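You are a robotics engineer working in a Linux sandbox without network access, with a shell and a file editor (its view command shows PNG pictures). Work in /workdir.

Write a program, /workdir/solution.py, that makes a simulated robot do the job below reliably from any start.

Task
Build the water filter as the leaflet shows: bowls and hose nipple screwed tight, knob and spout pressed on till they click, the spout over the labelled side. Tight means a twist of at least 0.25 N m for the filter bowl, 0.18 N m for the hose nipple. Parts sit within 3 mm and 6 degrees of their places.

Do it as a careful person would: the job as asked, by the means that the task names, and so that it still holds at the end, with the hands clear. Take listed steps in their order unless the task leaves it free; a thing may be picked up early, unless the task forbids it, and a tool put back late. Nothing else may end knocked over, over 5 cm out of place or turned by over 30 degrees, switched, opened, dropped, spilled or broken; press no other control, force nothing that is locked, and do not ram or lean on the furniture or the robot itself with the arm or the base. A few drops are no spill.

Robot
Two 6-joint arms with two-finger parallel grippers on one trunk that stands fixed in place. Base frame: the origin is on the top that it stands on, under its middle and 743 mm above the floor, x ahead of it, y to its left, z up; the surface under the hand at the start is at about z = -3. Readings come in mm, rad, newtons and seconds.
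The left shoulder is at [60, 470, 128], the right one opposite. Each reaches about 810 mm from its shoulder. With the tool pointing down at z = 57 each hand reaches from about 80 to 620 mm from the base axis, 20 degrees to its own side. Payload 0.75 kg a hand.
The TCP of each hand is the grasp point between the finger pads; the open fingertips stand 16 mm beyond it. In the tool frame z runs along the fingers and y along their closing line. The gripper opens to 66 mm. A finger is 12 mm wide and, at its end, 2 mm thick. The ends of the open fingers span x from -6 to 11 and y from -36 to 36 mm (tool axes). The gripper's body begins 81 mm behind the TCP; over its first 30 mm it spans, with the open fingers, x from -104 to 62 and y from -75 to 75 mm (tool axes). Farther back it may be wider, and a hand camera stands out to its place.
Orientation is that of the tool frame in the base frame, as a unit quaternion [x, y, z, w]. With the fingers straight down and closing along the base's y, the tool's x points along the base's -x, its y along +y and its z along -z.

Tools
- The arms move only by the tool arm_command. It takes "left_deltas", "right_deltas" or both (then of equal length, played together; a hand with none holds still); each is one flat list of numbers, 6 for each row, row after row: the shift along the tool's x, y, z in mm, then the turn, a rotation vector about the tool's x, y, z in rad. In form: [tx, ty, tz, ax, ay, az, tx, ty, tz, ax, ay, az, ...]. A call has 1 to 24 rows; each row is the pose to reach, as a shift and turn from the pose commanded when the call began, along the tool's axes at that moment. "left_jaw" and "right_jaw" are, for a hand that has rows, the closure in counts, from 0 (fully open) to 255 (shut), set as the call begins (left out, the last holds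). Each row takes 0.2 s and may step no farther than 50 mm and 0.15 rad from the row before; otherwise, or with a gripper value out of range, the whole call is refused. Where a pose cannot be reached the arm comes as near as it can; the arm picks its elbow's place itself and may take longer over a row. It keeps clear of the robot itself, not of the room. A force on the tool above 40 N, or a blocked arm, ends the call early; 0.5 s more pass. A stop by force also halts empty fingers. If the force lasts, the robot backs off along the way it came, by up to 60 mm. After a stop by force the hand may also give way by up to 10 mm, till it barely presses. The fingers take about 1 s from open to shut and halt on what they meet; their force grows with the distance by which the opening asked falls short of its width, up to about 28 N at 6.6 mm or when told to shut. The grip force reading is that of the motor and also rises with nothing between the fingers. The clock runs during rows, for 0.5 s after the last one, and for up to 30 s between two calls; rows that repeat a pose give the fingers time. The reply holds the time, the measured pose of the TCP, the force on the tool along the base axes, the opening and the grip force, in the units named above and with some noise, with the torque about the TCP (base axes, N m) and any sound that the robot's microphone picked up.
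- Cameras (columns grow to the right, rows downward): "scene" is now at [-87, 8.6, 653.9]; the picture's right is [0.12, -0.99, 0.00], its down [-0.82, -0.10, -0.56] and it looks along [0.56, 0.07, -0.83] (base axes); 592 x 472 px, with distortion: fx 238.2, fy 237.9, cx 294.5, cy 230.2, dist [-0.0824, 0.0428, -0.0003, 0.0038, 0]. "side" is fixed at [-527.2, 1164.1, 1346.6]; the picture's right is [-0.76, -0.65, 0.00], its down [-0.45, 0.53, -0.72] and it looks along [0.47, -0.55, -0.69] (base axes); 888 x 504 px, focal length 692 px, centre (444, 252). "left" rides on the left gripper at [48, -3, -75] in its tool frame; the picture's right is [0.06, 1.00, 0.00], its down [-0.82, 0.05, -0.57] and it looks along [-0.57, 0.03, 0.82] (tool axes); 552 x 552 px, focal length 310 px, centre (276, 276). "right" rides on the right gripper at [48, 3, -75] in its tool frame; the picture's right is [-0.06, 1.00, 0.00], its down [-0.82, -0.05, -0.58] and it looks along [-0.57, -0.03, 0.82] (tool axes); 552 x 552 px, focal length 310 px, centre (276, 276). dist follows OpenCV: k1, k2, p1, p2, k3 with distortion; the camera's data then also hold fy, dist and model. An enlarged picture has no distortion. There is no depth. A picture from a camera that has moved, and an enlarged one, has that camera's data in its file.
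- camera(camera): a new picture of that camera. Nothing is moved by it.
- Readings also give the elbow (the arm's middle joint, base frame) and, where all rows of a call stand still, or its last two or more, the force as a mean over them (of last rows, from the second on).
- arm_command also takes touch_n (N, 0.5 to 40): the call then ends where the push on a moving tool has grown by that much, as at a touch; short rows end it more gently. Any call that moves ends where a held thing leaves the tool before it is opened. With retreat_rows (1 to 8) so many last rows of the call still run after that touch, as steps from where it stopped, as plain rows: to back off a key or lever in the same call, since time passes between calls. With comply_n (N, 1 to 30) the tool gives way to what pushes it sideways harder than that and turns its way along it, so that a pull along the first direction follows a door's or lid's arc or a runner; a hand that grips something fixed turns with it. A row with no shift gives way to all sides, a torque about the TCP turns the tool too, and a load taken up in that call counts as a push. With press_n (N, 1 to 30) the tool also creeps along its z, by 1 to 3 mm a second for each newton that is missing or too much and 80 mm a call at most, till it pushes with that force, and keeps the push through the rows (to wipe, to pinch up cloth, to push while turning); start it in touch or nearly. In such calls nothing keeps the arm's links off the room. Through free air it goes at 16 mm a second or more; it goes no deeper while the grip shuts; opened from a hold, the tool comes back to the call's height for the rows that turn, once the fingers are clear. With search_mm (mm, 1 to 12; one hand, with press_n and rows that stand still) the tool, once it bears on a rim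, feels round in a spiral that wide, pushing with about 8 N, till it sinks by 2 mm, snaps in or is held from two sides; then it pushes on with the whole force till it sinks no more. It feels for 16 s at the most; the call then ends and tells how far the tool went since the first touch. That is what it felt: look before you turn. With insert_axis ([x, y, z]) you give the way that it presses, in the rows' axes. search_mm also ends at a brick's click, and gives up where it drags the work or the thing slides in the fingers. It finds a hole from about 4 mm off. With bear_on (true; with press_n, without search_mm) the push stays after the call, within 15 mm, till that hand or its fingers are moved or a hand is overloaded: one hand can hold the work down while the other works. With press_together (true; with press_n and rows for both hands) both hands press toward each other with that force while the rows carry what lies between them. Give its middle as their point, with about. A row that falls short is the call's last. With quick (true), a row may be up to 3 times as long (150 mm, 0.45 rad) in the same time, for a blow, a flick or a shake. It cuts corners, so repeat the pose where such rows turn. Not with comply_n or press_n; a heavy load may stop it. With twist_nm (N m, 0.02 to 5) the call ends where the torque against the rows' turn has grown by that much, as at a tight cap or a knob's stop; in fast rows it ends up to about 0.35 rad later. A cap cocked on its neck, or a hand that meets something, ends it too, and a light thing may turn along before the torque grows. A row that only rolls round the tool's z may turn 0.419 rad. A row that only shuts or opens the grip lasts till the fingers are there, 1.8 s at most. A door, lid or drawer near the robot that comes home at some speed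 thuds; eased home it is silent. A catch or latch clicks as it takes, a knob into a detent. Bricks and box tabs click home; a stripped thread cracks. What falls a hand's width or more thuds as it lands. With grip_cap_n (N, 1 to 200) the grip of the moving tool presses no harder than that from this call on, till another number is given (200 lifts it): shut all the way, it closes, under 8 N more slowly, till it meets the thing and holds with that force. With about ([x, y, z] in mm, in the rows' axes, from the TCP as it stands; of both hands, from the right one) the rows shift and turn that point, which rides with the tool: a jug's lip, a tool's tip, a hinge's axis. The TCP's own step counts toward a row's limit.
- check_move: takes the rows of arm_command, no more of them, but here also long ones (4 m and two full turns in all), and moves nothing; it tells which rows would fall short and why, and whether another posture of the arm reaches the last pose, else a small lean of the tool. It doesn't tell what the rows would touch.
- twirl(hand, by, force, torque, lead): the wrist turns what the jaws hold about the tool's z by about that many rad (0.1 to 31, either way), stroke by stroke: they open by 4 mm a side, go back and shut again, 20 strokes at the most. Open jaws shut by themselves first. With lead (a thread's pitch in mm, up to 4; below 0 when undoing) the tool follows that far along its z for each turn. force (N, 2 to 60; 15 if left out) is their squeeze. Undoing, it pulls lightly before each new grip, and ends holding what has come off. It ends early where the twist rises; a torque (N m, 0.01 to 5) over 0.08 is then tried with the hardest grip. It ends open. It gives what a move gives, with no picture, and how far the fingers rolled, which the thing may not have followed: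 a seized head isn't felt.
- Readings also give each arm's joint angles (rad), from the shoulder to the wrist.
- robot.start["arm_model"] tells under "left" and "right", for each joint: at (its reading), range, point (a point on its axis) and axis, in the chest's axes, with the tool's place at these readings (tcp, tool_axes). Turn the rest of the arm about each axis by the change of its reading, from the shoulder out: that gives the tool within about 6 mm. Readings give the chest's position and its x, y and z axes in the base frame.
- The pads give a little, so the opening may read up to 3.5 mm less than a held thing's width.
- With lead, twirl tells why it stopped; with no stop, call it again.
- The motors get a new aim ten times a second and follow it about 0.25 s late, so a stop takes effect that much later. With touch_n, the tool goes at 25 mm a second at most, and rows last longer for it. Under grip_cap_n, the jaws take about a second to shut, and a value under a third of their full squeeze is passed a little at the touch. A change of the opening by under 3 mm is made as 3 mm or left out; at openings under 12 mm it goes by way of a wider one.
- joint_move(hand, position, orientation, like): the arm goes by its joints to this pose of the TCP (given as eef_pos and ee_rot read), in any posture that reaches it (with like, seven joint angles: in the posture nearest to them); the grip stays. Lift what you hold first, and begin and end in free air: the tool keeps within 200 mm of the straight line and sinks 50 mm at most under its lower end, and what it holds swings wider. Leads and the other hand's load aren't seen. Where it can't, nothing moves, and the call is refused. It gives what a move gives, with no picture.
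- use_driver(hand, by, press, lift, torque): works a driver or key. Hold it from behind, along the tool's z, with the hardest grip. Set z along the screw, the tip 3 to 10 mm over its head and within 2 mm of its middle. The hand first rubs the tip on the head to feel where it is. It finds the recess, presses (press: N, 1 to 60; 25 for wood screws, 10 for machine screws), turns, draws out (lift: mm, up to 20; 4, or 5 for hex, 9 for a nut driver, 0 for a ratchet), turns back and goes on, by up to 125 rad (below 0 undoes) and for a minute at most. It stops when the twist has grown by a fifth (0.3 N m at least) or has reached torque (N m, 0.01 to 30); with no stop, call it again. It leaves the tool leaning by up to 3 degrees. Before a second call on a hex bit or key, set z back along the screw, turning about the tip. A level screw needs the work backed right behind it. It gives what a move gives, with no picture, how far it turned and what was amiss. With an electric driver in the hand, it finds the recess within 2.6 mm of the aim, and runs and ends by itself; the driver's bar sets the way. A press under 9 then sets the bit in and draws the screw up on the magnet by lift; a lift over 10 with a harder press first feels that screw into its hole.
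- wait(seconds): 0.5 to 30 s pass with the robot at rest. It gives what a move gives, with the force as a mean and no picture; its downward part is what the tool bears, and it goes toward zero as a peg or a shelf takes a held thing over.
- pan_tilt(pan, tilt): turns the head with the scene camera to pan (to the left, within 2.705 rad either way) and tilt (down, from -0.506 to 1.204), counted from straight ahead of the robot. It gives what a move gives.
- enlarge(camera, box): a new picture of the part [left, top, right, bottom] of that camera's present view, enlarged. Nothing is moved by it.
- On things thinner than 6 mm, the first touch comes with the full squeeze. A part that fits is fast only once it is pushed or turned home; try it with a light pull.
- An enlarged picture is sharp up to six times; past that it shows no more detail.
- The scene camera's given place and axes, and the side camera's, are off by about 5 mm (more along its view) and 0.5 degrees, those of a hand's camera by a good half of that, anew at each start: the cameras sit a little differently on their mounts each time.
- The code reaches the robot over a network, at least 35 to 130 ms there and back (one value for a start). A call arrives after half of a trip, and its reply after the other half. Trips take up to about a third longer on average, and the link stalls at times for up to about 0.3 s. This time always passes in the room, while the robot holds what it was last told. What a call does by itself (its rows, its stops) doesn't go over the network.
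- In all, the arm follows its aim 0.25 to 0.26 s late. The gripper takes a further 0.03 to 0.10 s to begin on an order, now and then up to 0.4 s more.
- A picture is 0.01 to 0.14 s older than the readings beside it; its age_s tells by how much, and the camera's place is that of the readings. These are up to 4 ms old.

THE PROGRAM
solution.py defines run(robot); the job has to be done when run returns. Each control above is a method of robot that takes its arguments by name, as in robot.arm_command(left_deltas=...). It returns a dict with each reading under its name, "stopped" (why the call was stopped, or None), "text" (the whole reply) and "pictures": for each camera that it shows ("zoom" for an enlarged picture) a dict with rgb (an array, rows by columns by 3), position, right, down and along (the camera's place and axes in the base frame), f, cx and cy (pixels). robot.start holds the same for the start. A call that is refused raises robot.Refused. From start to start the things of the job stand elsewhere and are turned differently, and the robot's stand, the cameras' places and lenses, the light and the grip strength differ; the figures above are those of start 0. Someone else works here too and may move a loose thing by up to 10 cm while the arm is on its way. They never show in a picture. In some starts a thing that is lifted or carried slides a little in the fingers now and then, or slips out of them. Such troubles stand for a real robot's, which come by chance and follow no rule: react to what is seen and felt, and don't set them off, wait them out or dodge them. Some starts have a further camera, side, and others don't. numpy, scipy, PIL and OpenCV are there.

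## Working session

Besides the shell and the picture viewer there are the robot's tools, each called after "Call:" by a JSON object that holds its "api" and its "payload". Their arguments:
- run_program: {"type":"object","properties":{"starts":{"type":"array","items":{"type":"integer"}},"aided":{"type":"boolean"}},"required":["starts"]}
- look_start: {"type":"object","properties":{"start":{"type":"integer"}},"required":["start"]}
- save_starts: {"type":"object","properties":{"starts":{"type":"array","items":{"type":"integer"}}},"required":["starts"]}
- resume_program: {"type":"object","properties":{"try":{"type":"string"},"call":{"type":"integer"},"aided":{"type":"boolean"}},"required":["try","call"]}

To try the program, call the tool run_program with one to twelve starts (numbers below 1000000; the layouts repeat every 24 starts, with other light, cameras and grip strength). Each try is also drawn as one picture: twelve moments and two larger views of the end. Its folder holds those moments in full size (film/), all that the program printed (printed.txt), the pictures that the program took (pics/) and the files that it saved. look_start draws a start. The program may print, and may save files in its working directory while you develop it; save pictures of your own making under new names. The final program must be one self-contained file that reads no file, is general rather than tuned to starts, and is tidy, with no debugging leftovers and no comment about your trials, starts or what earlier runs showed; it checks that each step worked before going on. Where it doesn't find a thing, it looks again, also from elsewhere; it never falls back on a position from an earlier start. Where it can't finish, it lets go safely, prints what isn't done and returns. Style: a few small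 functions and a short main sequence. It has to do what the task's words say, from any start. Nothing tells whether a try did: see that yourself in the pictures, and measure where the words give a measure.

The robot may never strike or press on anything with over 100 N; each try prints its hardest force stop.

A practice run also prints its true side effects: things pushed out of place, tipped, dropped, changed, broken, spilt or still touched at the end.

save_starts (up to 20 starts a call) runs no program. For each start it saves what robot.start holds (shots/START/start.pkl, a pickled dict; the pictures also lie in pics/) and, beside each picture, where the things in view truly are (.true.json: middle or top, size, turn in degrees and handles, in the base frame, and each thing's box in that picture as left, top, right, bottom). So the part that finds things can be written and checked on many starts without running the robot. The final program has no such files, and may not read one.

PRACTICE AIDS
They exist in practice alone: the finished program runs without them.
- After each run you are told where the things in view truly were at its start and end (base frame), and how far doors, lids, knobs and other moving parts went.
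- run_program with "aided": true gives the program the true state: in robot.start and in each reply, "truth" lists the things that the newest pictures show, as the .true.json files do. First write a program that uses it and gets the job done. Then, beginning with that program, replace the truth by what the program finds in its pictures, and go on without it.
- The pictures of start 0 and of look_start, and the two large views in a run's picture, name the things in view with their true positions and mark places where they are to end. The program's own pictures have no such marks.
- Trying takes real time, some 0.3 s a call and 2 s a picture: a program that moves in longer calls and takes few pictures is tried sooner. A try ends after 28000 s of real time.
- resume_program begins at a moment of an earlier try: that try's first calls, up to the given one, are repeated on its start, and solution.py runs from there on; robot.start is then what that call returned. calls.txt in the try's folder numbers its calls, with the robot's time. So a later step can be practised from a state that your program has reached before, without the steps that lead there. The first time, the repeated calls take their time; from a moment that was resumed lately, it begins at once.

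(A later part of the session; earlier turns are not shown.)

```bash
cd /workdir && cat src/d_move.py src/e_world.py
```

```text
# ------------------------------------------------------------------ the robot

def camera_pose(picture):
    pose = shift(*picture['position'])
    pose[:3, :3] = Rotation.from_matrix(np.c_[picture['right'], picture['down'], picture['along']]).as_matrix()
    return pose


class Link:
    """The robot and its newest readings."""

    def __init__(self, robot):
        self.robot, self.readings = robot, robot.start

    def call(self, control, **arguments):
        try:
            reply = getattr(self.robot, control)(**arguments)
        except self.robot.Refused as refusal:
            raise Trouble(f'{control} was refused: {refusal}') from refusal
        if 'left_eef_pos' in reply:
            self.readings = reply
        return reply

    def heard(self, *sounds):
        lines = [line for line in self.readings['text'].splitlines() if line.startswith('heard')]
        return any(sound in line for sound in sounds for line in lines)


class Camera:
    """Takes enlarged pictures, which have no distortion, and evens out their colours."""

    def __init__(self, link, name, picture):
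        self.link, self.name, self.lens, self.gain = link, name, View(picture, np.eye(4)), np.ones(3)

    def shoot(self, pose, point, radius):
        local = apply(inv(pose), point[None])[0]
        size = np.array(self.lens.clear.shape[::-1])
        half = size / 2 * np.clip(2 * radius * self.lens.density(local) / size[0], 1 / 6, 1)
        middle = np.clip(self.lens.project(local), half, size - half)
        box = [int(edge) for edge in np.r_[middle - half, middle + half]]
        picture = self.link.call('enlarge', camera=self.name, box=box)['pictures']['zoom']
        return dict(picture, rgb=picture['rgb'] * self.gain)


class Arm:
    """One arm. Joint angles are as they are read; poses are the true ones, as far as `errors` tells."""
    PARKED = np.array([0, -0.47, 1.71, 0, 1.9, 0])
    LEAST_STEP = np.array([0.12, 0.12, 0.12, 0.03, 0.03, 0.2]) * DEG

    def __init__(self, link, name):
        self.link, self.name = link, name
        self.shoulder = shift(60, 470 if name == 'left' else -470, 128)
        picture = link.readings['pictures'][name]
        self.camera, self.bracket = Camera(link, name, picture), inv(self.reading) @ camera_pose(picture)
        self.errors = np.zeros(18)  # of the shoulder's pose, the joints' zeros and the camera's mount
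        self.droop, self.friction = np.zeros(6), np.array([0.44, 0.55, 0.42, 0.1, 0.14, 0.3]) * DEG
        self.aim, self.aim_known, self.opening = self.reading, False, 66.0
        self.part = self.held = None  # what it holds, and the pose of that in tool axes

    @property
    def reading(self):
        pose = shift(*self.link.readings[self.name + '_eef_pos'])
        pose[:3, :3] = Rotation.from_quat(self.link.readings[self.name + '_ee_rot']).as_matrix()
        return pose

    @property
    def q(self):
        return joint_angles(inv(self.shoulder) @ self.reading)

    @property
    def pose(self):
        return self.tool(self.q)

    @property
    def gap(self):
        return self.link.readings[self.name + '_opening']

    @property
    def twist(self):
        return self.link.readings[self.name + '_ft_torque'][2]

    def links(self, q):
        base = self.shoulder @ to_pose(self.errors[:6])
        return [base @ frame for frame in frames(q + self.errors[6:12])]

    def tool(self, q):
        return self.links(q)[2]

    def mount(self):
        return self.bracket @ to_pose(self.errors[12:])

    def angles(self, tool):
        return joint_angles(inv(self.shoulder @ to_pose(self.errors[:6])) @ tool) - self.errors[6:12]

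    def look(self, point, radius, masked=True):
        """A view of what lies round a point, without what the fingers cover."""
        picture = self.camera.shoot(self.pose @ self.mount(), point, radius)
        tool = self.tool(joint_angles(inv(self.shoulder) @ camera_pose(picture) @ inv(self.bracket)))
        view = View(picture, tool @ self.mount(), 0.35 if masked else 0.7)
        if masked:
            self.mask(view)
        return view

    def mask(self, view):
        for finger in fingers(self.gap, 75).pieces:
            view.mask(apply(view.pose @ inv(self.mount()), finger.corners))

    def hulls(self):
        """Sets of points that enclose the arm, piece by piece."""
        elbow, wrist, tool = self.links(self.q)
        star = unit(np.array(list(itertools.product((-1, 0, 1), repeat=3))))
        joints = origin(np.array([self.shoulder, elbow, wrist, tool @ shift(z=-130)]))
        return ([np.vstack([a + 48 * star, b + 48 * star]) for a, b in zip(joints, joints[1:])]
                + [apply(tool, ball[:3] + (ball[3] + 3) * star) for ball in HAND_BALLS]
                + [apply(tool, finger.corners) for finger in fingers(self.gap, 75).pieces])

    def send(self, aims, **options):
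        """Commands poses in as few calls as it takes; tells why it was stopped, if it was."""
        rows = []
        for before, after in zip([self.aim, *aims], aims):
            step = to_vector(inv(before) @ after)
            count = 1 if abs(step[:5]).max() < 1e-6 else int(max(norm(step[:3]) / 49, norm(step[3:]) / 0.147)) + 1
            rows.extend(before @ to_pose(np.linspace(0, step, count + 1)[1:]))
        for batch in np.array_split(rows, (len(rows) + 23) // 24):
            deltas = {self.name + '_deltas': to_vector(inv(self.aim) @ batch).ravel().tolist(),
                      self.name + '_jaw': int(round(255 * (1 - self.opening / 66)))}
            stopped = self.link.call('arm_command', **deltas, **options)['stopped']
            if stopped:
                self.aim, self.aim_known = self.reading, False
                return stopped
            self.aim = batch[-1]
        return None

    def follow(self, path, free=True):
        """Runs through joint angles, aiming past sag and friction; in free air it learns both."""
        at, aims = self.q, []
        for q in path:
            way = np.sign(q - at) * (abs(q - at) > 0.7 * self.LEAST_STEP)
            at = np.where(way, q, at)
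            aims.append(self.shoulder @ frames(q - sag(q) - self.droop + self.friction * way)[2])
        stopped = self.send(aims + aims[-1:])
        if stopped:
            raise Trouble(f'the {self.name} arm was stopped: {stopped}')
        if free:
            miss = np.clip(self.q - path[-1], -DEG, DEG) * abs(way)
            self.droop += 0.5 * miss
            self.friction = np.clip(self.friction - 0.15 * miss * way, 0, 1.2 * DEG)

    def travel(self, path, room):
        """Goes along a path of joint angles: gently at both ends, and slowly where there is little room."""
        tools = self.tool(path)
        steps = to_vector(inv(tools[:-1]) @ tools[1:])
        lasts = np.maximum(norm(steps[:, :3], axis=1) / 42, norm(steps[:, 3:], axis=1) / 0.135)
        way = np.r_[0, np.cumsum(lasts / np.clip(room[1:] / 50, 0.25, 1))]
        rows = np.arange(int(way[-1] + 3.5))
        pace = np.cumsum(np.minimum(1, np.minimum(0.35 + 0.35 * rows, 0.04 + 0.3 * rows[::-1] ** 1.5)))
        self.follow(np.transpose([np.interp(pace / pace[-1] * way[-1], way, angle) for angle in path.T]))

    def glide(self, goal, step=15, free=True):
        """Goes straight to a pose."""
        start = self.pose
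        way = to_vector(inv(start) @ goal)
        count = int(max(norm(way[:3]) / step, norm(way[3:]) / 0.1) * 1.4) + 1
        shares = np.sin(np.linspace(0, np.pi / 2, count + 1)[1:, None])
        self.follow(self.within_reach(start @ to_pose(shares * way)), free)

    def within_reach(self, tools):
        q = self.angles(tools)
        if (q < LOWEST - [0, 0, 0.15, 0.5, 0.15, 0.07]).any() or (q > HIGHEST + 0.06).any():
            raise Trouble(f'a pose is beyond the {self.name} arm')
        return q

    def nudge(self, goal, tip, free=True):
        """A small step to a pose. Big joints rest where theirs is too small, and the wrist makes up for them at the tip."""
        q = self.within_reach(goal)
        rest = (self.q - q) * (abs(self.q - q) < self.LEAST_STEP) * [1, 1, 1, 0, 0, 0]
        slope = jacobian(lambda angles: apply(self.tool(angles), tip[None])[0, :2], q)
        wrist = slope[:, 3:5]
        rest[3:5] = -np.linalg.solve(wrist.T @ wrist + 900 * np.eye(2), wrist.T @ slope @ rest)
        self.follow([q + rest], free)

    def miss(self, goal, tip):
        return (apply(self.pose, tip[None]) - apply(goal, tip[None]))[0]

    def settle(self, goal, tip, sideways, upward=1.2):
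        """Nudges until the tip (in tool axes) is so close to where the goal has it."""
        for attempt in range(9):
            miss = self.miss(goal, tip) / (1 + 0.08 * attempt)
            if norm(miss[:2]) < sideways and abs(miss[2]) < upward:
                return
            self.nudge(goal, tip)

    def push(self, q, force):
        """Bears straight down with about this force, from a posture in touch."""
        give = sag(q, force) - sag(q)
        way = np.sign(give) * (abs(give) > self.LEAST_STEP)
        return self.send([self.shoulder @ frames(q + give - sag(q) - self.droop + self.friction * way)[2]])

    def grip(self, opening, squeeze=200):
        self.opening = min(opening, 66)
        self.send([self.aim], grip_cap_n=squeeze)

    def roll(self, angle, pace=0.41, **options):
        count = int(abs(angle) / pace) + 1
        return self.send(list(self.aim @ spin(Z, np.linspace(0, angle, count + 1)[1:])), **options)

    def take_aim(self):
        """Makes the commanded pose known, as it is not at the start or after a stop."""
        if not self.aim_known:
            aim = self.shoulder @ frames(self.q - sag(self.q))[2]
            try:
                self.link.call('joint_move', hand=self.name, position=origin(aim).tolist(),
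                               orientation=Rotation.from_matrix(aim[:3, :3]).as_quat().tolist(),
                               like=list(self.link.readings[self.name + '_joint angles']))
            except Trouble:
                return
            self.aim, self.aim_known, self.droop = aim, True, np.zeros(6)

    def withdraw(self):
        """Draws the hand up and in, then swings it aside: safe before anything has been seen."""
        self.take_aim()
        drawn_in = np.where([1, 0, 0, 0, 0, 1], self.q, self.PARKED)
        self.travel(np.r_[np.linspace(self.q, drawn_in, 40), np.linspace(drawn_in, self.PARKED, 40)], np.full(80, 50))


# ------------------------------------------------------------------ keeping clear

PINCH = np.array([3.5, 0, 13.0])  # where the pads meet a part, in tool axes
HAND_BALLS = np.array([(x, y, -86, 15) for x in (-18, 7) for y in np.linspace(-63, 63, 7)]
                      + [(x, 0, -85, 15) for x in (32, 49)] + [(x, 0, -111, 28) for x in (-45, -66, -87)]
                      + [(0, 0, z, 42) for z in (-125, -160, -200)], float)
NO_LOAD = np.zeros((0, 4))
BERTH = 22


@dataclass
class Solid:
    """A prism about the z axis of its pose: a rectangle of half sizes `half`, grown by `radius`."""
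    pose: np.ndarray
    radius: float
    bottom: float
    top: float
    half: tuple = (0, 0)

    def distance(self, points):
        local = (points - origin(self.pose)) @ self.pose[:3, :3]
        x, y = abs(local[..., 0]) - self.half[0], abs(local[..., 1]) - self.half[1]
        side = np.hypot(np.maximum(x, 0), np.maximum(y, 0)) + np.minimum(np.maximum(x, y), 0) - self.radius
        over = np.maximum(local[..., 2] - self.top, self.bottom - local[..., 2])
        return np.hypot(np.maximum(side, 0), np.maximum(over, 0)) + np.minimum(np.maximum(side, over), 0)


def clearances(arm, q, opening, solids, load=NO_LOAD):
    """How far hand, forearm and load keep from each solid at each q; the very fingertips may touch."""
    tips = [np.c_[finger_section(opening, back) * [1, side, 1], np.full(4, min(back / 3 - 4, 3))]
            for back in (0, 6, 13, 22, 33, 45, 58, 72) for side in (1, -1)]
    balls = np.vstack([*tips, HAND_BALLS, load])
    elbow, _, tool = arm.links(q)
    points = np.concatenate([apply(tool, balls[:, :3]), apply(elbow, np.outer(np.arange(50, 300, 50), [0, 0, 1]))], -2)
    radii = np.r_[balls[:, 3], np.full(5, 40)]
    room = np.full(q.shape[:-1] + (len(solids),), 80.0)
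    for k, solid in enumerate(solids):
        near = solid.distance(origin(tool) - 60 * tool[..., :3, 2]) < 290
        if near.any():
            room[near, k] = (solid.distance(points[near]) - radii).min(-1)
    return room


def reachable(q):
    return ((q > LOWEST) & (q < HIGHEST)).all(-1)


def waypoints(arm, ends):
    """Postures to go by between two others: over and behind both, and high between them."""
    random = np.random.default_rng(0)
    between = ends[0] + np.clip(random.uniform(-0.5, 1.5, (300, 1)), 0, 1) * (ends[1] - ends[0])
    aside = random.normal(size=(2, 300)) * random.uniform(0, 100, 300)
    high = arm.angles(shift(*aside, random.uniform(10, 280, 300)) @ arm.tool(between))
    back, up = np.mgrid[0:121:40, 0:161:40].reshape(2, -1)[:, 1:, None]
    exits = arm.angles(shift(z=up) @ arm.tool(ends) @ shift(z=-back)).reshape(-1, 6)
    stops = np.vstack([exits, high[abs(high - between)[:, 5] < 1.5], np.where([1, 0, 0, 0, 0, 1], ends, arm.PARKED)])
    return stops[reachable(stops)]


def route(arm, goal, solids, opening, load=NO_LOAD, up=None, berth=BERTH):
    """A clear way to the goal, as joint angles, and the room along it; `up` (tool axes) is kept from tipping."""
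    ends = np.array([arm.q, goal])
    end_room, end_tools = clearances(arm, ends, opening, solids, load) - 2, arm.tool(ends)

    def length(a, b):
        return norm((b - a) * [450, 450, 350, 220, 220, 120], axis=-1)

    def leg(a, b, step):
        return np.linspace(a, b, int(length(a, b) / step) + 3)

    def clear(q):
        tools = arm.tool(q)
        needed = np.min(end_room + berth / 110 * norm(origin(tools[:, None] - end_tools), axis=2, keepdims=True), 1)
        fine = (clearances(arm, q, opening, solids, load) >= np.minimum(needed, berth)).all(1)
        if up is not None:
            fine &= np.arccos(0.999 * tools[:, 2, :3] @ up) < np.arccos(0.999 * end_tools[:, 2, :3] @ up).max() + 0.35
        return fine

    stops = waypoints(arm, ends)
    stops = np.vstack([ends, stops[clear(stops)]])
    lengths, checked = length(stops[:, None], stops) + 60, set()
    for _ in range(400):
        onward = dijkstra(lengths, indices=1, return_predecessors=True)[1]
        if onward[0] < 0:
            break
        way = [0]
        while way[-1] != 1:
            a, b = way[-1], onward[way[-1]]
            if (a, b) not in checked and not clear(leg(stops[a], stops[b], 14)).all():
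                lengths[a, b] = lengths[b, a] = np.inf
                break
            checked.add((a, b))
            way.append(b)
        else:
            path = np.vstack([leg(a, b, 6) for a, b in zip(stops[way], stops[way[1:]])])
            return path, clearances(arm, path, opening, solids, load).min(1)
    if berth > 8:
< truncated lines 324-385 >
...n its own axes."""
        kind = part.kind
        if kind.form == 'spout':
            balls = np.array([(*point, 7) for point in SPOUT_LINE[::3]] + [(0, 0, 7, 7), (0, 0, 28, 16)])
        else:
            size = min(kind.height, kind.radius) / 2
            balls = np.array([(*(kind.radius - size) * spoke[:2], z, size) for spoke in circle(8)
                              for z in np.linspace(size, kind.height - size, int(kind.height / 25) + 2)])
        return balls * self.scale

    def blockers(self, part):
        """What may hide some of a part."""
        near = [other for other in self.parts if other is not part and other.pose is not None
                and norm(origin(other.pose - part.pose)[:2]) < 130]
        things = [('head', self.head), ('boss', self.stand)] + [(other.kind.form, other.pose) for other in near]
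        return [(self.shape(form), pose) for form, pose in things if pose is not None]

    def plate(self):
        return Solid(self.on_head(-5.6, -5.5), 0, -60, 0, (63.5 * self.scale, 223 * self.scale))

    def over_head(self, pose):
        return self.plate().distance(origin(pose) * [1, 1, 0]) < 0

    def fixtures(self):
        """The head, the holders, the robot's own fixed parts, and the leaflet as a wall behind the parts."""
        s, table = self.scale, self.table
        farthest = max([470] + [part.pose[0, 3] for part in self.parts if part.pose is not None])
        solids = [Solid(shift(max(530, farthest + 40), 0, table) @ spin(Y, 0.2) @ shift(200), 0, -50, 350, (200, 900)),
                  Solid(np.eye(4), 55, -20, 70), Solid(spin(Y, -0.2), 40, 0, 700), self.plate()]
        posts = [(place, 39, 13.75) for place in SOCKETS] + [(place, 7.5, 20) for place in SOCKETS]
        posts += [(INLET, 11, 20), (OUTLET, 14, 18.5), (STEM, 11.5, 7), (STEM, 4, 21.6)]
        solids += [Solid(self.on_head(*place), radius * s, 0, top * s) for place, radius, top in posts]
        for arm in self.arms:
            solids += [Solid(arm.shoulder, 88, -130, 45), Solid(arm.shoulder, 104, -130, -114),
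                       Solid(arm.shoulder @ shift(-55), 0, -140, -126, (170, 112))]
        if self.rack is not None:
            solids += [Solid(self.rack @ shift(y=y * s), 0, -20, 0, (120 * s, 3)) for y in (-19, 19)]
            solids += [Solid(self.rack, 0, -20, -10 * s, (122 * s, 38 * s))]
        if self.stand is not None:
            solids += [Solid(self.stand, 0, -25, -6 * s, (38 * s, 38 * s)), Solid(self.stand, 20 * s, -25, 16 * s)]
        return solids

    def clutter(self, but=None):
        solids = self.fixtures()
        for part in self.parts:
            if part is but or part.pose is None:
                continue
            if part.kind.form == 'spout':
                s = self.scale
                solids += [Solid(part.pose, 13 * s, 0, 42 * s), Solid(part.pose, 7, 0, 150 * s),
                           Solid(part.pose @ shift(32 * s), 7, 123 * s, 178 * s, (32 * s, 0))]
            else:
                solids.append(Solid(part.pose, part.kind.radius * self.scale, 0, part.kind.height * self.scale))
        return solids

    def solids(self, but=None):
        return self.clutter(but) + [Solid(shift(z=self.table), 0, -200, 0, (2000, 2000))]

    def go(self, arm, q, berth=BERTH):
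        """Brings an arm, with the part that it holds, to joint angles; the other arm makes way first."""
        for other in self.arms:
            if other is not arm and q is not Arm.PARKED:
                self.park(other)
        arm.take_aim()
        load, up = NO_LOAD, None
        if arm.part is not None:
            balls = self.balls(arm.part)
            load, up = np.c_[apply(arm.held, balls[:, :3]), balls[:, 3]], arm.held[:3, 2]
        arm.travel(*route(arm, q, self.solids(arm.part), max(arm.gap, arm.opening), load, up, berth))

    def park(self, arm):
        if abs(arm.q - Arm.PARKED).max() > 0.1:
            self.go(arm, Arm.PARKED)


def sighting(views, shape, pose, spread, frame=None):
    """The score of a pose, in the view that shows it best, once it is fitted to the views; and that pose."""
    pose, share = refine(views, shape, pose, np.array(spread), frame)
    return share * max(match(view, shape, pose[None], 0.7)[0] for view in views), pose


def table_views(job):
    return [job.overlook(np.array([x, y, 40.0]), 235) for x in (190, 420) for y in (490, 180, -130, -440)]


def white_balance(job, views):
    """The gains that bring the head's plate to one light grey."""
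    spots = np.array([origin(job.on_head(x, y)) for x in (-45, 45) for y in (-150, -50, 50, 150, 205)])
    colours = [view.read(view.rgb, pixel) for view in views for pixel in view.project(spots) if view.read(view.clear, pixel)]
    return np.float32(210 / np.median(colours, 0))


def find_head(job, views):
    """Places the head by its three blue sockets, and takes a first scale from the table's usual height."""
    socket = job.shape('socket', 'blue')
    rings = apart([(match(view, socket, pose[None], 1.5)[0], pose) for view in views
                   for pose in search(view, socket, 34, TABLE_AREA, 5)], 50)[:6]
    if len(rings) < 3:
        raise Trouble('the filter head is not in sight')
    a, b, c = min(itertools.permutations([origin(pose) for _, pose in rings], 3),
                  key=lambda row: norm(row[0] + row[2] - 2 * row[1]) + abs(norm(row[0] - row[2]) - 194) / 2)
    job.scale = norm(a - c) / 202
    near = [view for view in views if view.read(view.clear, view.project(b))]
    guesses = shift(*b) @ spin(Z, np.arctan2(a[1] - c[1], a[0] - c[0]) + np.array([-0.5, 0.5]) * np.pi)
    pose, share = max((refine(near, job.shape('head'), guess, np.array([5, 5, 8, 0.01, 0.01, 0.03]), reaches=(5, 3, 2, 1))
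                       for guess in guesses), key=lambda fit: fit[1])
    if share < 0.5:
        raise Trouble('the filter head is not in sight')
    eye = origin(job.scene_pose)
    stretch = (eye[2] + 4) / (eye[2] - pose[2, 3] + HEAD_HEIGHT * job.scale)
    job.scale *= stretch
    job.head = shift(*eye + stretch * (origin(pose) - eye)) @ spin(Z, np.arctan2(pose[1, 0], pose[0, 0]))
    job.scene.gain = white_balance(job, near)
    for view in views:
        view.rgb, view.layers = view.rgb * job.scene.gain, {}


def align_scene(job, views):
    """Corrects the scene camera's pose so that it sees the head where the arms have it."""
    near = [view for view in views if view.read(view.clear, view.project(origin(job.head)))]
    seen, _ = refine(near, job.shape('head'), job.head, np.array([10, 10, 15, 0.015, 0.015, 0.02]), reaches=(5, 3, 2, 1, 1))
    job.scene_pose = job.head @ inv(seen) @ job.scene_pose
    for view in views:
        view.pose = job.scene_pose


def track_head(job):
    """The head stands loose: finds how it has slid, and takes what stands on it along."""
    view, shape = job.overlook(origin(job.head), 250), job.shape('head')
    view.blockers = [(job.shape(part.kind.form), part.pose) for part in job.parts if part.pose is not None]
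    spread = np.array([4, 4, 0, 0, 0, 0.02])
    score, head = sighting([view], shape, job.head, spread)
    for width in (1, 3, 8):
        if score < 0.5:
            guess = hunt([view], job.shape('head', 'blue'), job.head, width * spread, job.head, 2 + 2 * width)
            score, head = max((score, head), sighting([view], shape, guess, spread), key=lambda fit: fit[0])
    slide = head @ inv(job.head) if score > SEEN else np.eye(4)
    for part in job.parts:
        if part.pose is not None and job.over_head(part.pose) and all(part is not arm.part for arm in job.arms):
            part.pose = slide @ part.pose
    job.head = slide @ job.head
    return slide


def spout_sightings(job, views, area):
    """Where the spout may stand in its holder."""
    post, stand = job.shape('post'), job.shape('stand')
    level = job.table + STAND_HEIGHT * job.scale
    posts = apart([(match(view, post, pose[None], 1.5)[0], pose) for view in views
                   for pose in search(view, post, level, area, 3)])
    spread = np.array([2, 2, 0, 0.002, 0.002, 0.1])
    for _, pose in posts[:8]:
        view = max(views, key=lambda view: view.read(view.clear, view.project(
            origin(pose) + 60 * circle(12) + np.outer(np.arange(12) % 2, [0, 0, 170]))).sum())
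        pose = max(pose @ spin(Z, np.arange(36) * 10 * DEG), key=lambda turned: match(view, stand, turned[None], 3)[0])
        yield sighting([view], stand, hunt([view], stand, pose, spread, pose, 3), spread)


def sightings(job, views, kind, area):
    """Scores and poses of what looks like a loose part of this kind."""
    if kind.form == 'spout':
        yield from spout_sightings(job, views, area)
        return
    shape = job.shape(kind.form, kind.colour)
    for view, height in itertools.product(views, (0, RACK_HEIGHT) if kind.form == 'seal' else (0,)):
        for pose in search(view, shape, job.table + height * job.scale, area, kind.count + 2):
            score, pose = sighting([view], shape, pose, [3, 3, 0.05, 0.001, 0.001, 0])
            yield score * (1.2 if height and job.rack is None else 1), pose


def take_stock(job, views, area=TABLE_AREA):
    """Finds the loose parts in the views; one that isn't seen keeps the place that it had."""
    loose = [part for part in job.parts if not part.fitted]
    seen = apart([(score / KINDS[name].usual, pose, name) for name in {part.name for part in loose}
                  for score, pose in sightings(job, views, KINDS[name], area) if job.plate().distance(origin(pose)) > 5])
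    for score, pose, name in seen:
        like = [part for part in loose if part.name == name]
        if like and score > 0.52:
            part = min(like, key=lambda part: 40 if part.pose is None else norm(origin(part.pose - pose)))
            loose.remove(part)
            part.pose = pose
            if name == 'spout':
                job.stand, part.pose = pose, pose @ SPOUT_LEAN
    racked = [origin(part.pose) for part in job.parts if part.name == 'seal' and not part.fitted
              and part.pose is not None and part.pose[2, 3] > job.table + 8]
    if len(racked) == 3:
        along = np.linalg.svd(racked - np.mean(racked, 0))[2][0]
        job.rack = shift(*np.mean(racked, 0)) @ spin(Z, np.arctan2(along[1], along[0]))


# ------------------------------------------------------------------ calibration

ERROR_SPREAD = np.r_[15, 15, 12, np.full(3, DEG), np.array([1, 1, 1, 2.5, 2.5, 2.5]) * DEG, 3, 3, 4, np.full(3, 0.4 * DEG)]


def lookouts(job, arm, points, near, far, berth):
    """Many clear postures from which the hand's camera has one of the points in the free half of its picture."""
    random = np.random.default_rng(1)
    yaw, tilt, roll, distance = random.uniform([-np.pi, 0, -np.pi, near], [np.pi, 0.7, np.pi, far], (1500, 4)).T
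    q = arm.angles(shift(*random.choice(points, 1500).T) @ spin(Z, yaw) @ spin(Y, np.pi - tilt) @ spin(Z, roll)
                   @ shift(0.25 * distance - 48, 0, 75 - 0.97 * distance))
    q = q[reachable(q) & (q[:, 2] > 0.6) & (q[:, 4] > 0.6)]
    return q[clearances(arm, q, 66, job.solids()).min(1) > berth]


def telling_postures(arm, postures, count):
    """The postures that tell the most about the arm's errors, in a handy order."""
    def slope(q):
        def camera(errors):
            return (to_pose(errors[:6]) @ frames(q + errors[6:12])[2] @ arm.bracket @ to_pose(errors[12:]))
        undo = inv(camera(np.zeros(18)))
        return jacobian(lambda x: to_vector(undo @ camera(x * ERROR_SPREAD)) / np.repeat([0.3, 0.001], 3), np.zeros(18))

    slopes = slope(postures)
    gains = np.swapaxes(slopes, 1, 2) @ slopes
    known, chosen = np.eye(18), []
    for _ in range(count):
        chosen.append(np.linalg.slogdet(known + gains)[1].argmax())
        known = known + gains[chosen[-1]]
    return sorted(postures[chosen], key=lambda q: q[5])


def measure_head(job, arm, doubt):
    """The edges of the head and of the fingers in one picture, for an arm whose errors are that much in doubt."""
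    view = arm.look(origin(job.head), 1000, masked=False)
    q, tool = arm.angles(view.pose @ inv(arm.mount())), view.pose @ inv(arm.mount())
    found = {}
    for name, shape, pose, spread, slack in (('fingers', fingers(66, 28), tool, [3, 3, 3, 0.005, 0.005, 0.005], 3),
                                             ('head', job.shape('head', 'blue'), job.head, [14, 14, 14, 0.05, 0.05, 0.05], 12)):
        spread = np.array(spread)
        pose = hunt([view], shape, pose, spread * doubt, view.pose, slack * doubt)
        pose, share = refine([view], shape, pose, spread, view.pose, (3, 2, 1.2, 0.8))
        if share > 0.5:
            found[name] = find_edges(view, shape, pose, 0.6)
        arm.mask(view)
    return [(arm, q, name, edges, job.scale) for name, edges in found.items()]


def adjust(job, records):
    """Solves for both arms' errors and for the scale, so that all recorded edges fit."""
    def adopt(x):
        job.arms[0].errors, job.arms[1].errors = x[:36].reshape(2, 18) * ERROR_SPREAD
        job.scale = records[0][4] + 0.015 * x[36]

    def misses(x):
        adopt(x)
        return np.concatenate([
            edges.misses(edges.view.pose @ inv(arm.mount())) / 0.8 if name == 'fingers' else
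            edges.misses(edges.view.pose @ inv(arm.tool(q) @ arm.mount()) @ job.head
                         @ np.diag([job.scale / scale] * 3 + [1]))
            for arm, q, name, edges, scale in records])

    x = np.r_[job.arms[0].errors / ERROR_SPREAD, job.arms[1].errors / ERROR_SPREAD, (job.scale - records[0][4]) / 0.015]
    for outlier in (30, 3, 0.5):
        x = solve(misses, x, outlier, 2)
    return np.median(abs(misses(x)))


def calibrate(job):
    """Each hand looks at the head from several sides, which tells where its fingers and its camera truly are."""
    records = []
    for arm in job.arms:
        spots = np.array([origin(job.on_head(0, y)) for y in range(-100, 101, 25)])
        views = []
        for q in telling_postures(arm, lookouts(job, arm, spots, 180, 320, 45), 8):
            job.go(arm, q, berth=45)
            found = measure_head(job, arm, 1 if len(views) < 3 else 0.4)
            views += [edges.view for _, _, name, edges, _ in found if name == 'head']
            records += found
            misfit = adjust(job, records) if records else np.inf
        if len(views) < 5 or misfit > 0.6:
            raise Trouble(f'the {arm.name} arm could not be calibrated on the head')
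        arm.camera.gain = white_balance(job, views[3:])


def get_bearings(job):
    for arm in job.arms:
        arm.withdraw()
    job.link.call('pan_tilt', pan=0.12, tilt=1.0)
    picture = job.link.call('camera', camera='scene')['pictures']['scene']
    job.scene, job.scene_pose = Camera(job.link, 'scene', picture), camera_pose(picture)
    views = table_views(job)
    find_head(job, views)
    align_scene(job, views)
    take_stock(job, views)
    calibrate(job)
    align_scene(job, views)
    take_stock(job, views)
```

```bash
cd /workdir && cat src/f_handle.py
```

```text
# ------------------------------------------------------------------ taking and placing

HOVER = 50
TURNS = spin(Z, np.arange(24) * 15 * DEG)
# How far a part may be from where it is thought to be: a shift and a turn, along and about x, y and z.
STANDING = np.array([4, 4, 0.08, 0.001, 0.001, 0])
PLACED = np.array([1, 1, 3, 0.03, 0.03, 0])
HELD = np.array([0.1, 0.1, 0.1, 0.001, 0.003, 0])
SLIPPED = np.array([2, 0.3, 3, 0.02, 0.08, 0])


def holds(job, part):
    """The poses, in tool axes, in which a part may be held, and what each costs."""
    kind = part.kind
    sides = [-30.33, 30.33] if kind.form == 'seal' else [0]
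    turns = np.r_[-135:-40:15, 45:140:15] * DEG if kind.form == 'spout' else [0]
    tilt, side, turn = np.array(list(itertools.product(np.arange(-0.6, 1.25, 0.15), sides, turns))).T
    height = kind.floor * job.scale + 4 * np.cos(tilt) + 5.1 * abs(np.sin(tilt))
    beyond = 2 * np.sign(tilt) * (kind.form == 'spout')
    held = inv(spin(Z, turn) @ shift(beyond, side * job.scale, height) @ spin(Y, np.pi - tilt) @ shift(*-PINCH))
    balls = job.balls(part)
    gaps = norm(apply(held, balls[:, :3])[:, :, None] - HAND_BALLS[:, :3], axis=3) - balls[:, 3:] - HAND_BALLS[:, 3]
    clear = gaps.min((1, 2)) > 7
    costs = 1.5 * abs(tilt - 0.1) + (3 * np.cos(turn) ** 2 if kind.form == 'spout' else 0)
    return held[clear], costs[clear]


def jaw_room(job, part):
    """The opening with which the fingers come to a part and leave it."""
    return min(part.kind.waist * job.scale + {'seal': 11, 'spout': 26}.get(part.name, 18), 66)


def easiest(job, arm, part, pose, held, rise):
    """For each hold, the cost of the easiest way to take or leave the part at a pose, and how it is turned for that."""
    turns = TURNS[:1] if part.kind.form == 'spout' else TURNS
    tools = pose @ turns @ inv(held)[:, None]
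    stations = ([tools @ shift(z=-back) for back in (0, HOVER / 2, HOVER)] + [shift(z=up) @ tools for up in (rise / 2, rise)])
    costs = strain(arm, np.stack(stations, 2).reshape(-1, 5, 4, 4), jaw_room(job, part), job.solids(part))
    costs = costs.reshape(len(held), -1)
    return costs.min(1), turns[costs.argmin(1)]


def rise(job, part, pose):
    """How far the part has to go up from a pose to be free."""
    if job.over_head(pose):
        return max(job.head[2, 3] + part.kind.top * job.scale - pose[2, 3], 0) + 14
    return 35


def plan(job, part, source, goal):
    """The cheapest way for one hand to move the part from one pose to another: cost, arm, hold and first turn."""
    held, costs = holds(job, part)
    plans = []
    for arm in job.arms:
        taking, turns = easiest(job, arm, part, source, held, rise(job, part, source))
        total = costs + taking
        if np.isfinite(total).any():
            total += easiest(job, arm, part, goal, held, rise(job, part, goal))[0]
        plans.append((total.min(), arm, held[total.argmin()], turns[total.argmin()]))
    return min(plans, key=lambda entry: entry[0])


def free_spots(job, part, near):
    """A few upright poses on open table, the roomiest near a point first."""
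    grid = np.mgrid[90:480:15.0, -450:451:15.0, job.table + 5:job.table + 6].reshape(3, -1).T
    room = np.min([solid.distance(grid) for solid in job.clutter(part)], 0) - part.kind.radius
    merits = np.minimum(room, 55) - 0.15 * norm((grid - near)[:, :2] * [0.4, 1], axis=1)
    spots = apart([(merit, shift(*spot[:2], job.table)) for merit, spot in zip(merits[room > 20], grid[room > 20])], 60)
    return [pose for _, pose in spots[:6]]


def close_ups(job, arm, part, margin=16):
    middle = origin(part.pose @ shift(z=part.kind.height * job.scale / 2))
    size = job.scale * (part.kind.radius + 0.4 * part.kind.height) + margin
    views = [arm.look(middle, size)]
    if part.name == 'spout' or job.over_head(part.pose):
        views.append(job.overlook(middle, 1.4 * size))
    for view in views:
        view.blockers = job.blockers(part)
    return views


def best_fit(job, part, views, doubt, frame):
    """The score and pose of the part in the views, where its pose is known within `doubt` about `frame`."""
    shape = job.shape(part.kind.form, part.kind.colour)
    if part.name == 'spout':
        doubt = doubt + [0, 0, 0.3, 0.005, 0.005, 0.015] * doubt[:1]
    guesses = [part.pose, hunt(views, shape, part.pose, doubt, frame, max(doubt[0], 2))]
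    return max((sighting(views, shape, guess, doubt, frame) for guess in guesses), key=lambda fit: fit[0])


def examine(job, arm, part, doubt):
    """Measures the pose of a part that isn't carried; tells how far it is from where it was thought to be."""
    score, pose = best_fit(job, part, close_ups(job, arm, part), doubt, shift(*origin(part.pose)))
    if score < SEEN:
        raise Trouble(f'the {part.name} is not where it should be')
    moved, part.pose = norm(origin(pose - part.pose)), pose
    return moved


def in_grip(job, arm, part):
    waist = part.kind.waist * job.scale
    return abs(arm.gap + 1 - waist) < 2.3 + 0.05 * waist


def check_grip(job, arm, part):
    if not in_grip(job, arm, part):
        raise Trouble(f'the {part.name} is not in the hand')


def check_hold(job, arm):
    """Looks whether the part still sits in the hand as it did, and else how it does."""
    part, pinch = arm.part, arm.pose @ shift(*PINCH)
    check_grip(job, arm, part)
    part.pose = arm.pose @ arm.held
    views = close_ups(job, arm, part)
    (score, pose), (slipped_score, slipped) = (best_fit(job, part, views, doubt, pinch) for doubt in (HELD, SLIPPED))
    if slipped_score > 1.25 * score + 0.03:
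        score, pose = slipped_score, slipped
    if score < SEEN:
        raise Trouble(f'the {part.name} has shifted in the hand')
    part.pose, arm.held = pose, inv(arm.pose) @ pose


def approach(job, arm, tool, opening):
    """Brings the empty hand to hover behind a pose."""
    arm.opening = opening
    job.go(arm, arm.within_reach(tool @ shift(z=-HOVER)))


def grasp(job, arm, part, held, turn):
    approach(job, arm, part.pose @ turn @ inv(held), max(jaw_room(job, part), 40))
    examine(job, arm, part, STANDING)
    short = shift(z=-min(part.kind.height - part.kind.floor + 8, 24))
    arm.opening = jaw_room(job, part)
    arm.glide(part.pose @ turn @ inv(held) @ short, 10)
    if examine(job, arm, part, STANDING / 2) > 4:
        raise Trouble(f'the {part.name} has moved')
    tool = part.pose @ turn @ inv(held)
    arm.settle(tool @ short, PINCH, 1.2, 2)
    arm.glide(tool, 8, free=False)
    if norm(arm.miss(tool, PINCH)) > 7:
        raise Trouble(f'the fingers do not get round the {part.name}')
    arm.settle(tool, PINCH, 0.9, 0.9)
    arm.grip(0)
    check_grip(job, arm, part)
    examine(job, arm, part, STANDING / 4)
    arm.part, arm.held = part, inv(arm.pose) @ part.pose


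def lower(arm, goal, height):
    """Lowers the held part onto a pose from so far above it, until it bears; tells how far above it stopped."""
    tip, seated = origin(arm.held), goal @ inv(arm.held)
    give = arm.pose[2, 3] - arm.tool(arm.q + sag(arm.q, 2.5) - sag(arm.q))[2, 3]
    for up in np.linspace(height, -0.5, int(height / 3) + 2)[1:]:
        arm.nudge(shift(z=up) @ seated, tip, free=False)
        if arm.miss(seated, tip)[2] > up + 1.2 + give:
            break
    return arm.miss(seated, tip)[2]


def insert(arm, goal, depth):
    """Brings the held part down from just above its mouth and pushes it on; tells whether it has entered."""
    short = lower(arm, goal, depth + 3)
    for force in np.arange(4, arm.part.kind.force + 1, 4):
        if 0.8 < short < depth - 3:
            arm.push(arm.angles(shift(z=-min(short, 3)) @ arm.pose), force)
            short = arm.miss(goal @ inv(arm.held), origin(arm.held))[2]
    return short < max(2, 0.55 * depth)


def line_up(job, arm, goal, height):
    """Holds the part so high over its goal; gives the goal as it now is."""
    check_hold(job, arm)
    if job.over_head(goal):
        goal = track_head(job) @ goal
    tool = shift(z=height) @ goal @ inv(arm.held)
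    arm.glide(tool, 12)
    arm.settle(tool, origin(arm.held), 0.7)
    return goal


def put(job, arm, goal, depth):
    """Carries the held part over its goal and brings it down; it has little play on the last `depth` of the way."""
    part = arm.part
    height = rise(job, part, goal)
    (cost,), (turn,) = easiest(job, arm, part, goal, arm.held[None], height)
    if not np.isfinite(cost):
        raise Trouble(f'the {part.name} cannot be put down as it is held')
    goal = goal @ turn
    job.go(arm, arm.angles(shift(z=height) @ goal @ inv(arm.held)))
    for stop in (height - 6, depth + 12) if height > depth + 50 else ():
        goal = line_up(job, arm, goal, stop)
    for _ in range(6):
        goal = line_up(job, arm, goal, depth + 3)
        if insert(arm, goal, depth):
            part.pose = goal
            return
        arm.glide(shift(z=depth + 9) @ goal @ inv(arm.held), 6, free=False)
    raise Trouble(f'the {part.name} does not go in')


def back_off(arm):
    tool = arm.pose
    arm.glide(tool @ shift(z=-HOVER / 2), 10, free=False)
    arm.opening = max(arm.opening, 40)
    arm.glide(tool @ shift(z=-HOVER))


def let_go(job, arm):
    arm.follow([arm.q], free=False)
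    arm.grip(jaw_room(job, arm.part))
    arm.part = None
    back_off(arm)
```

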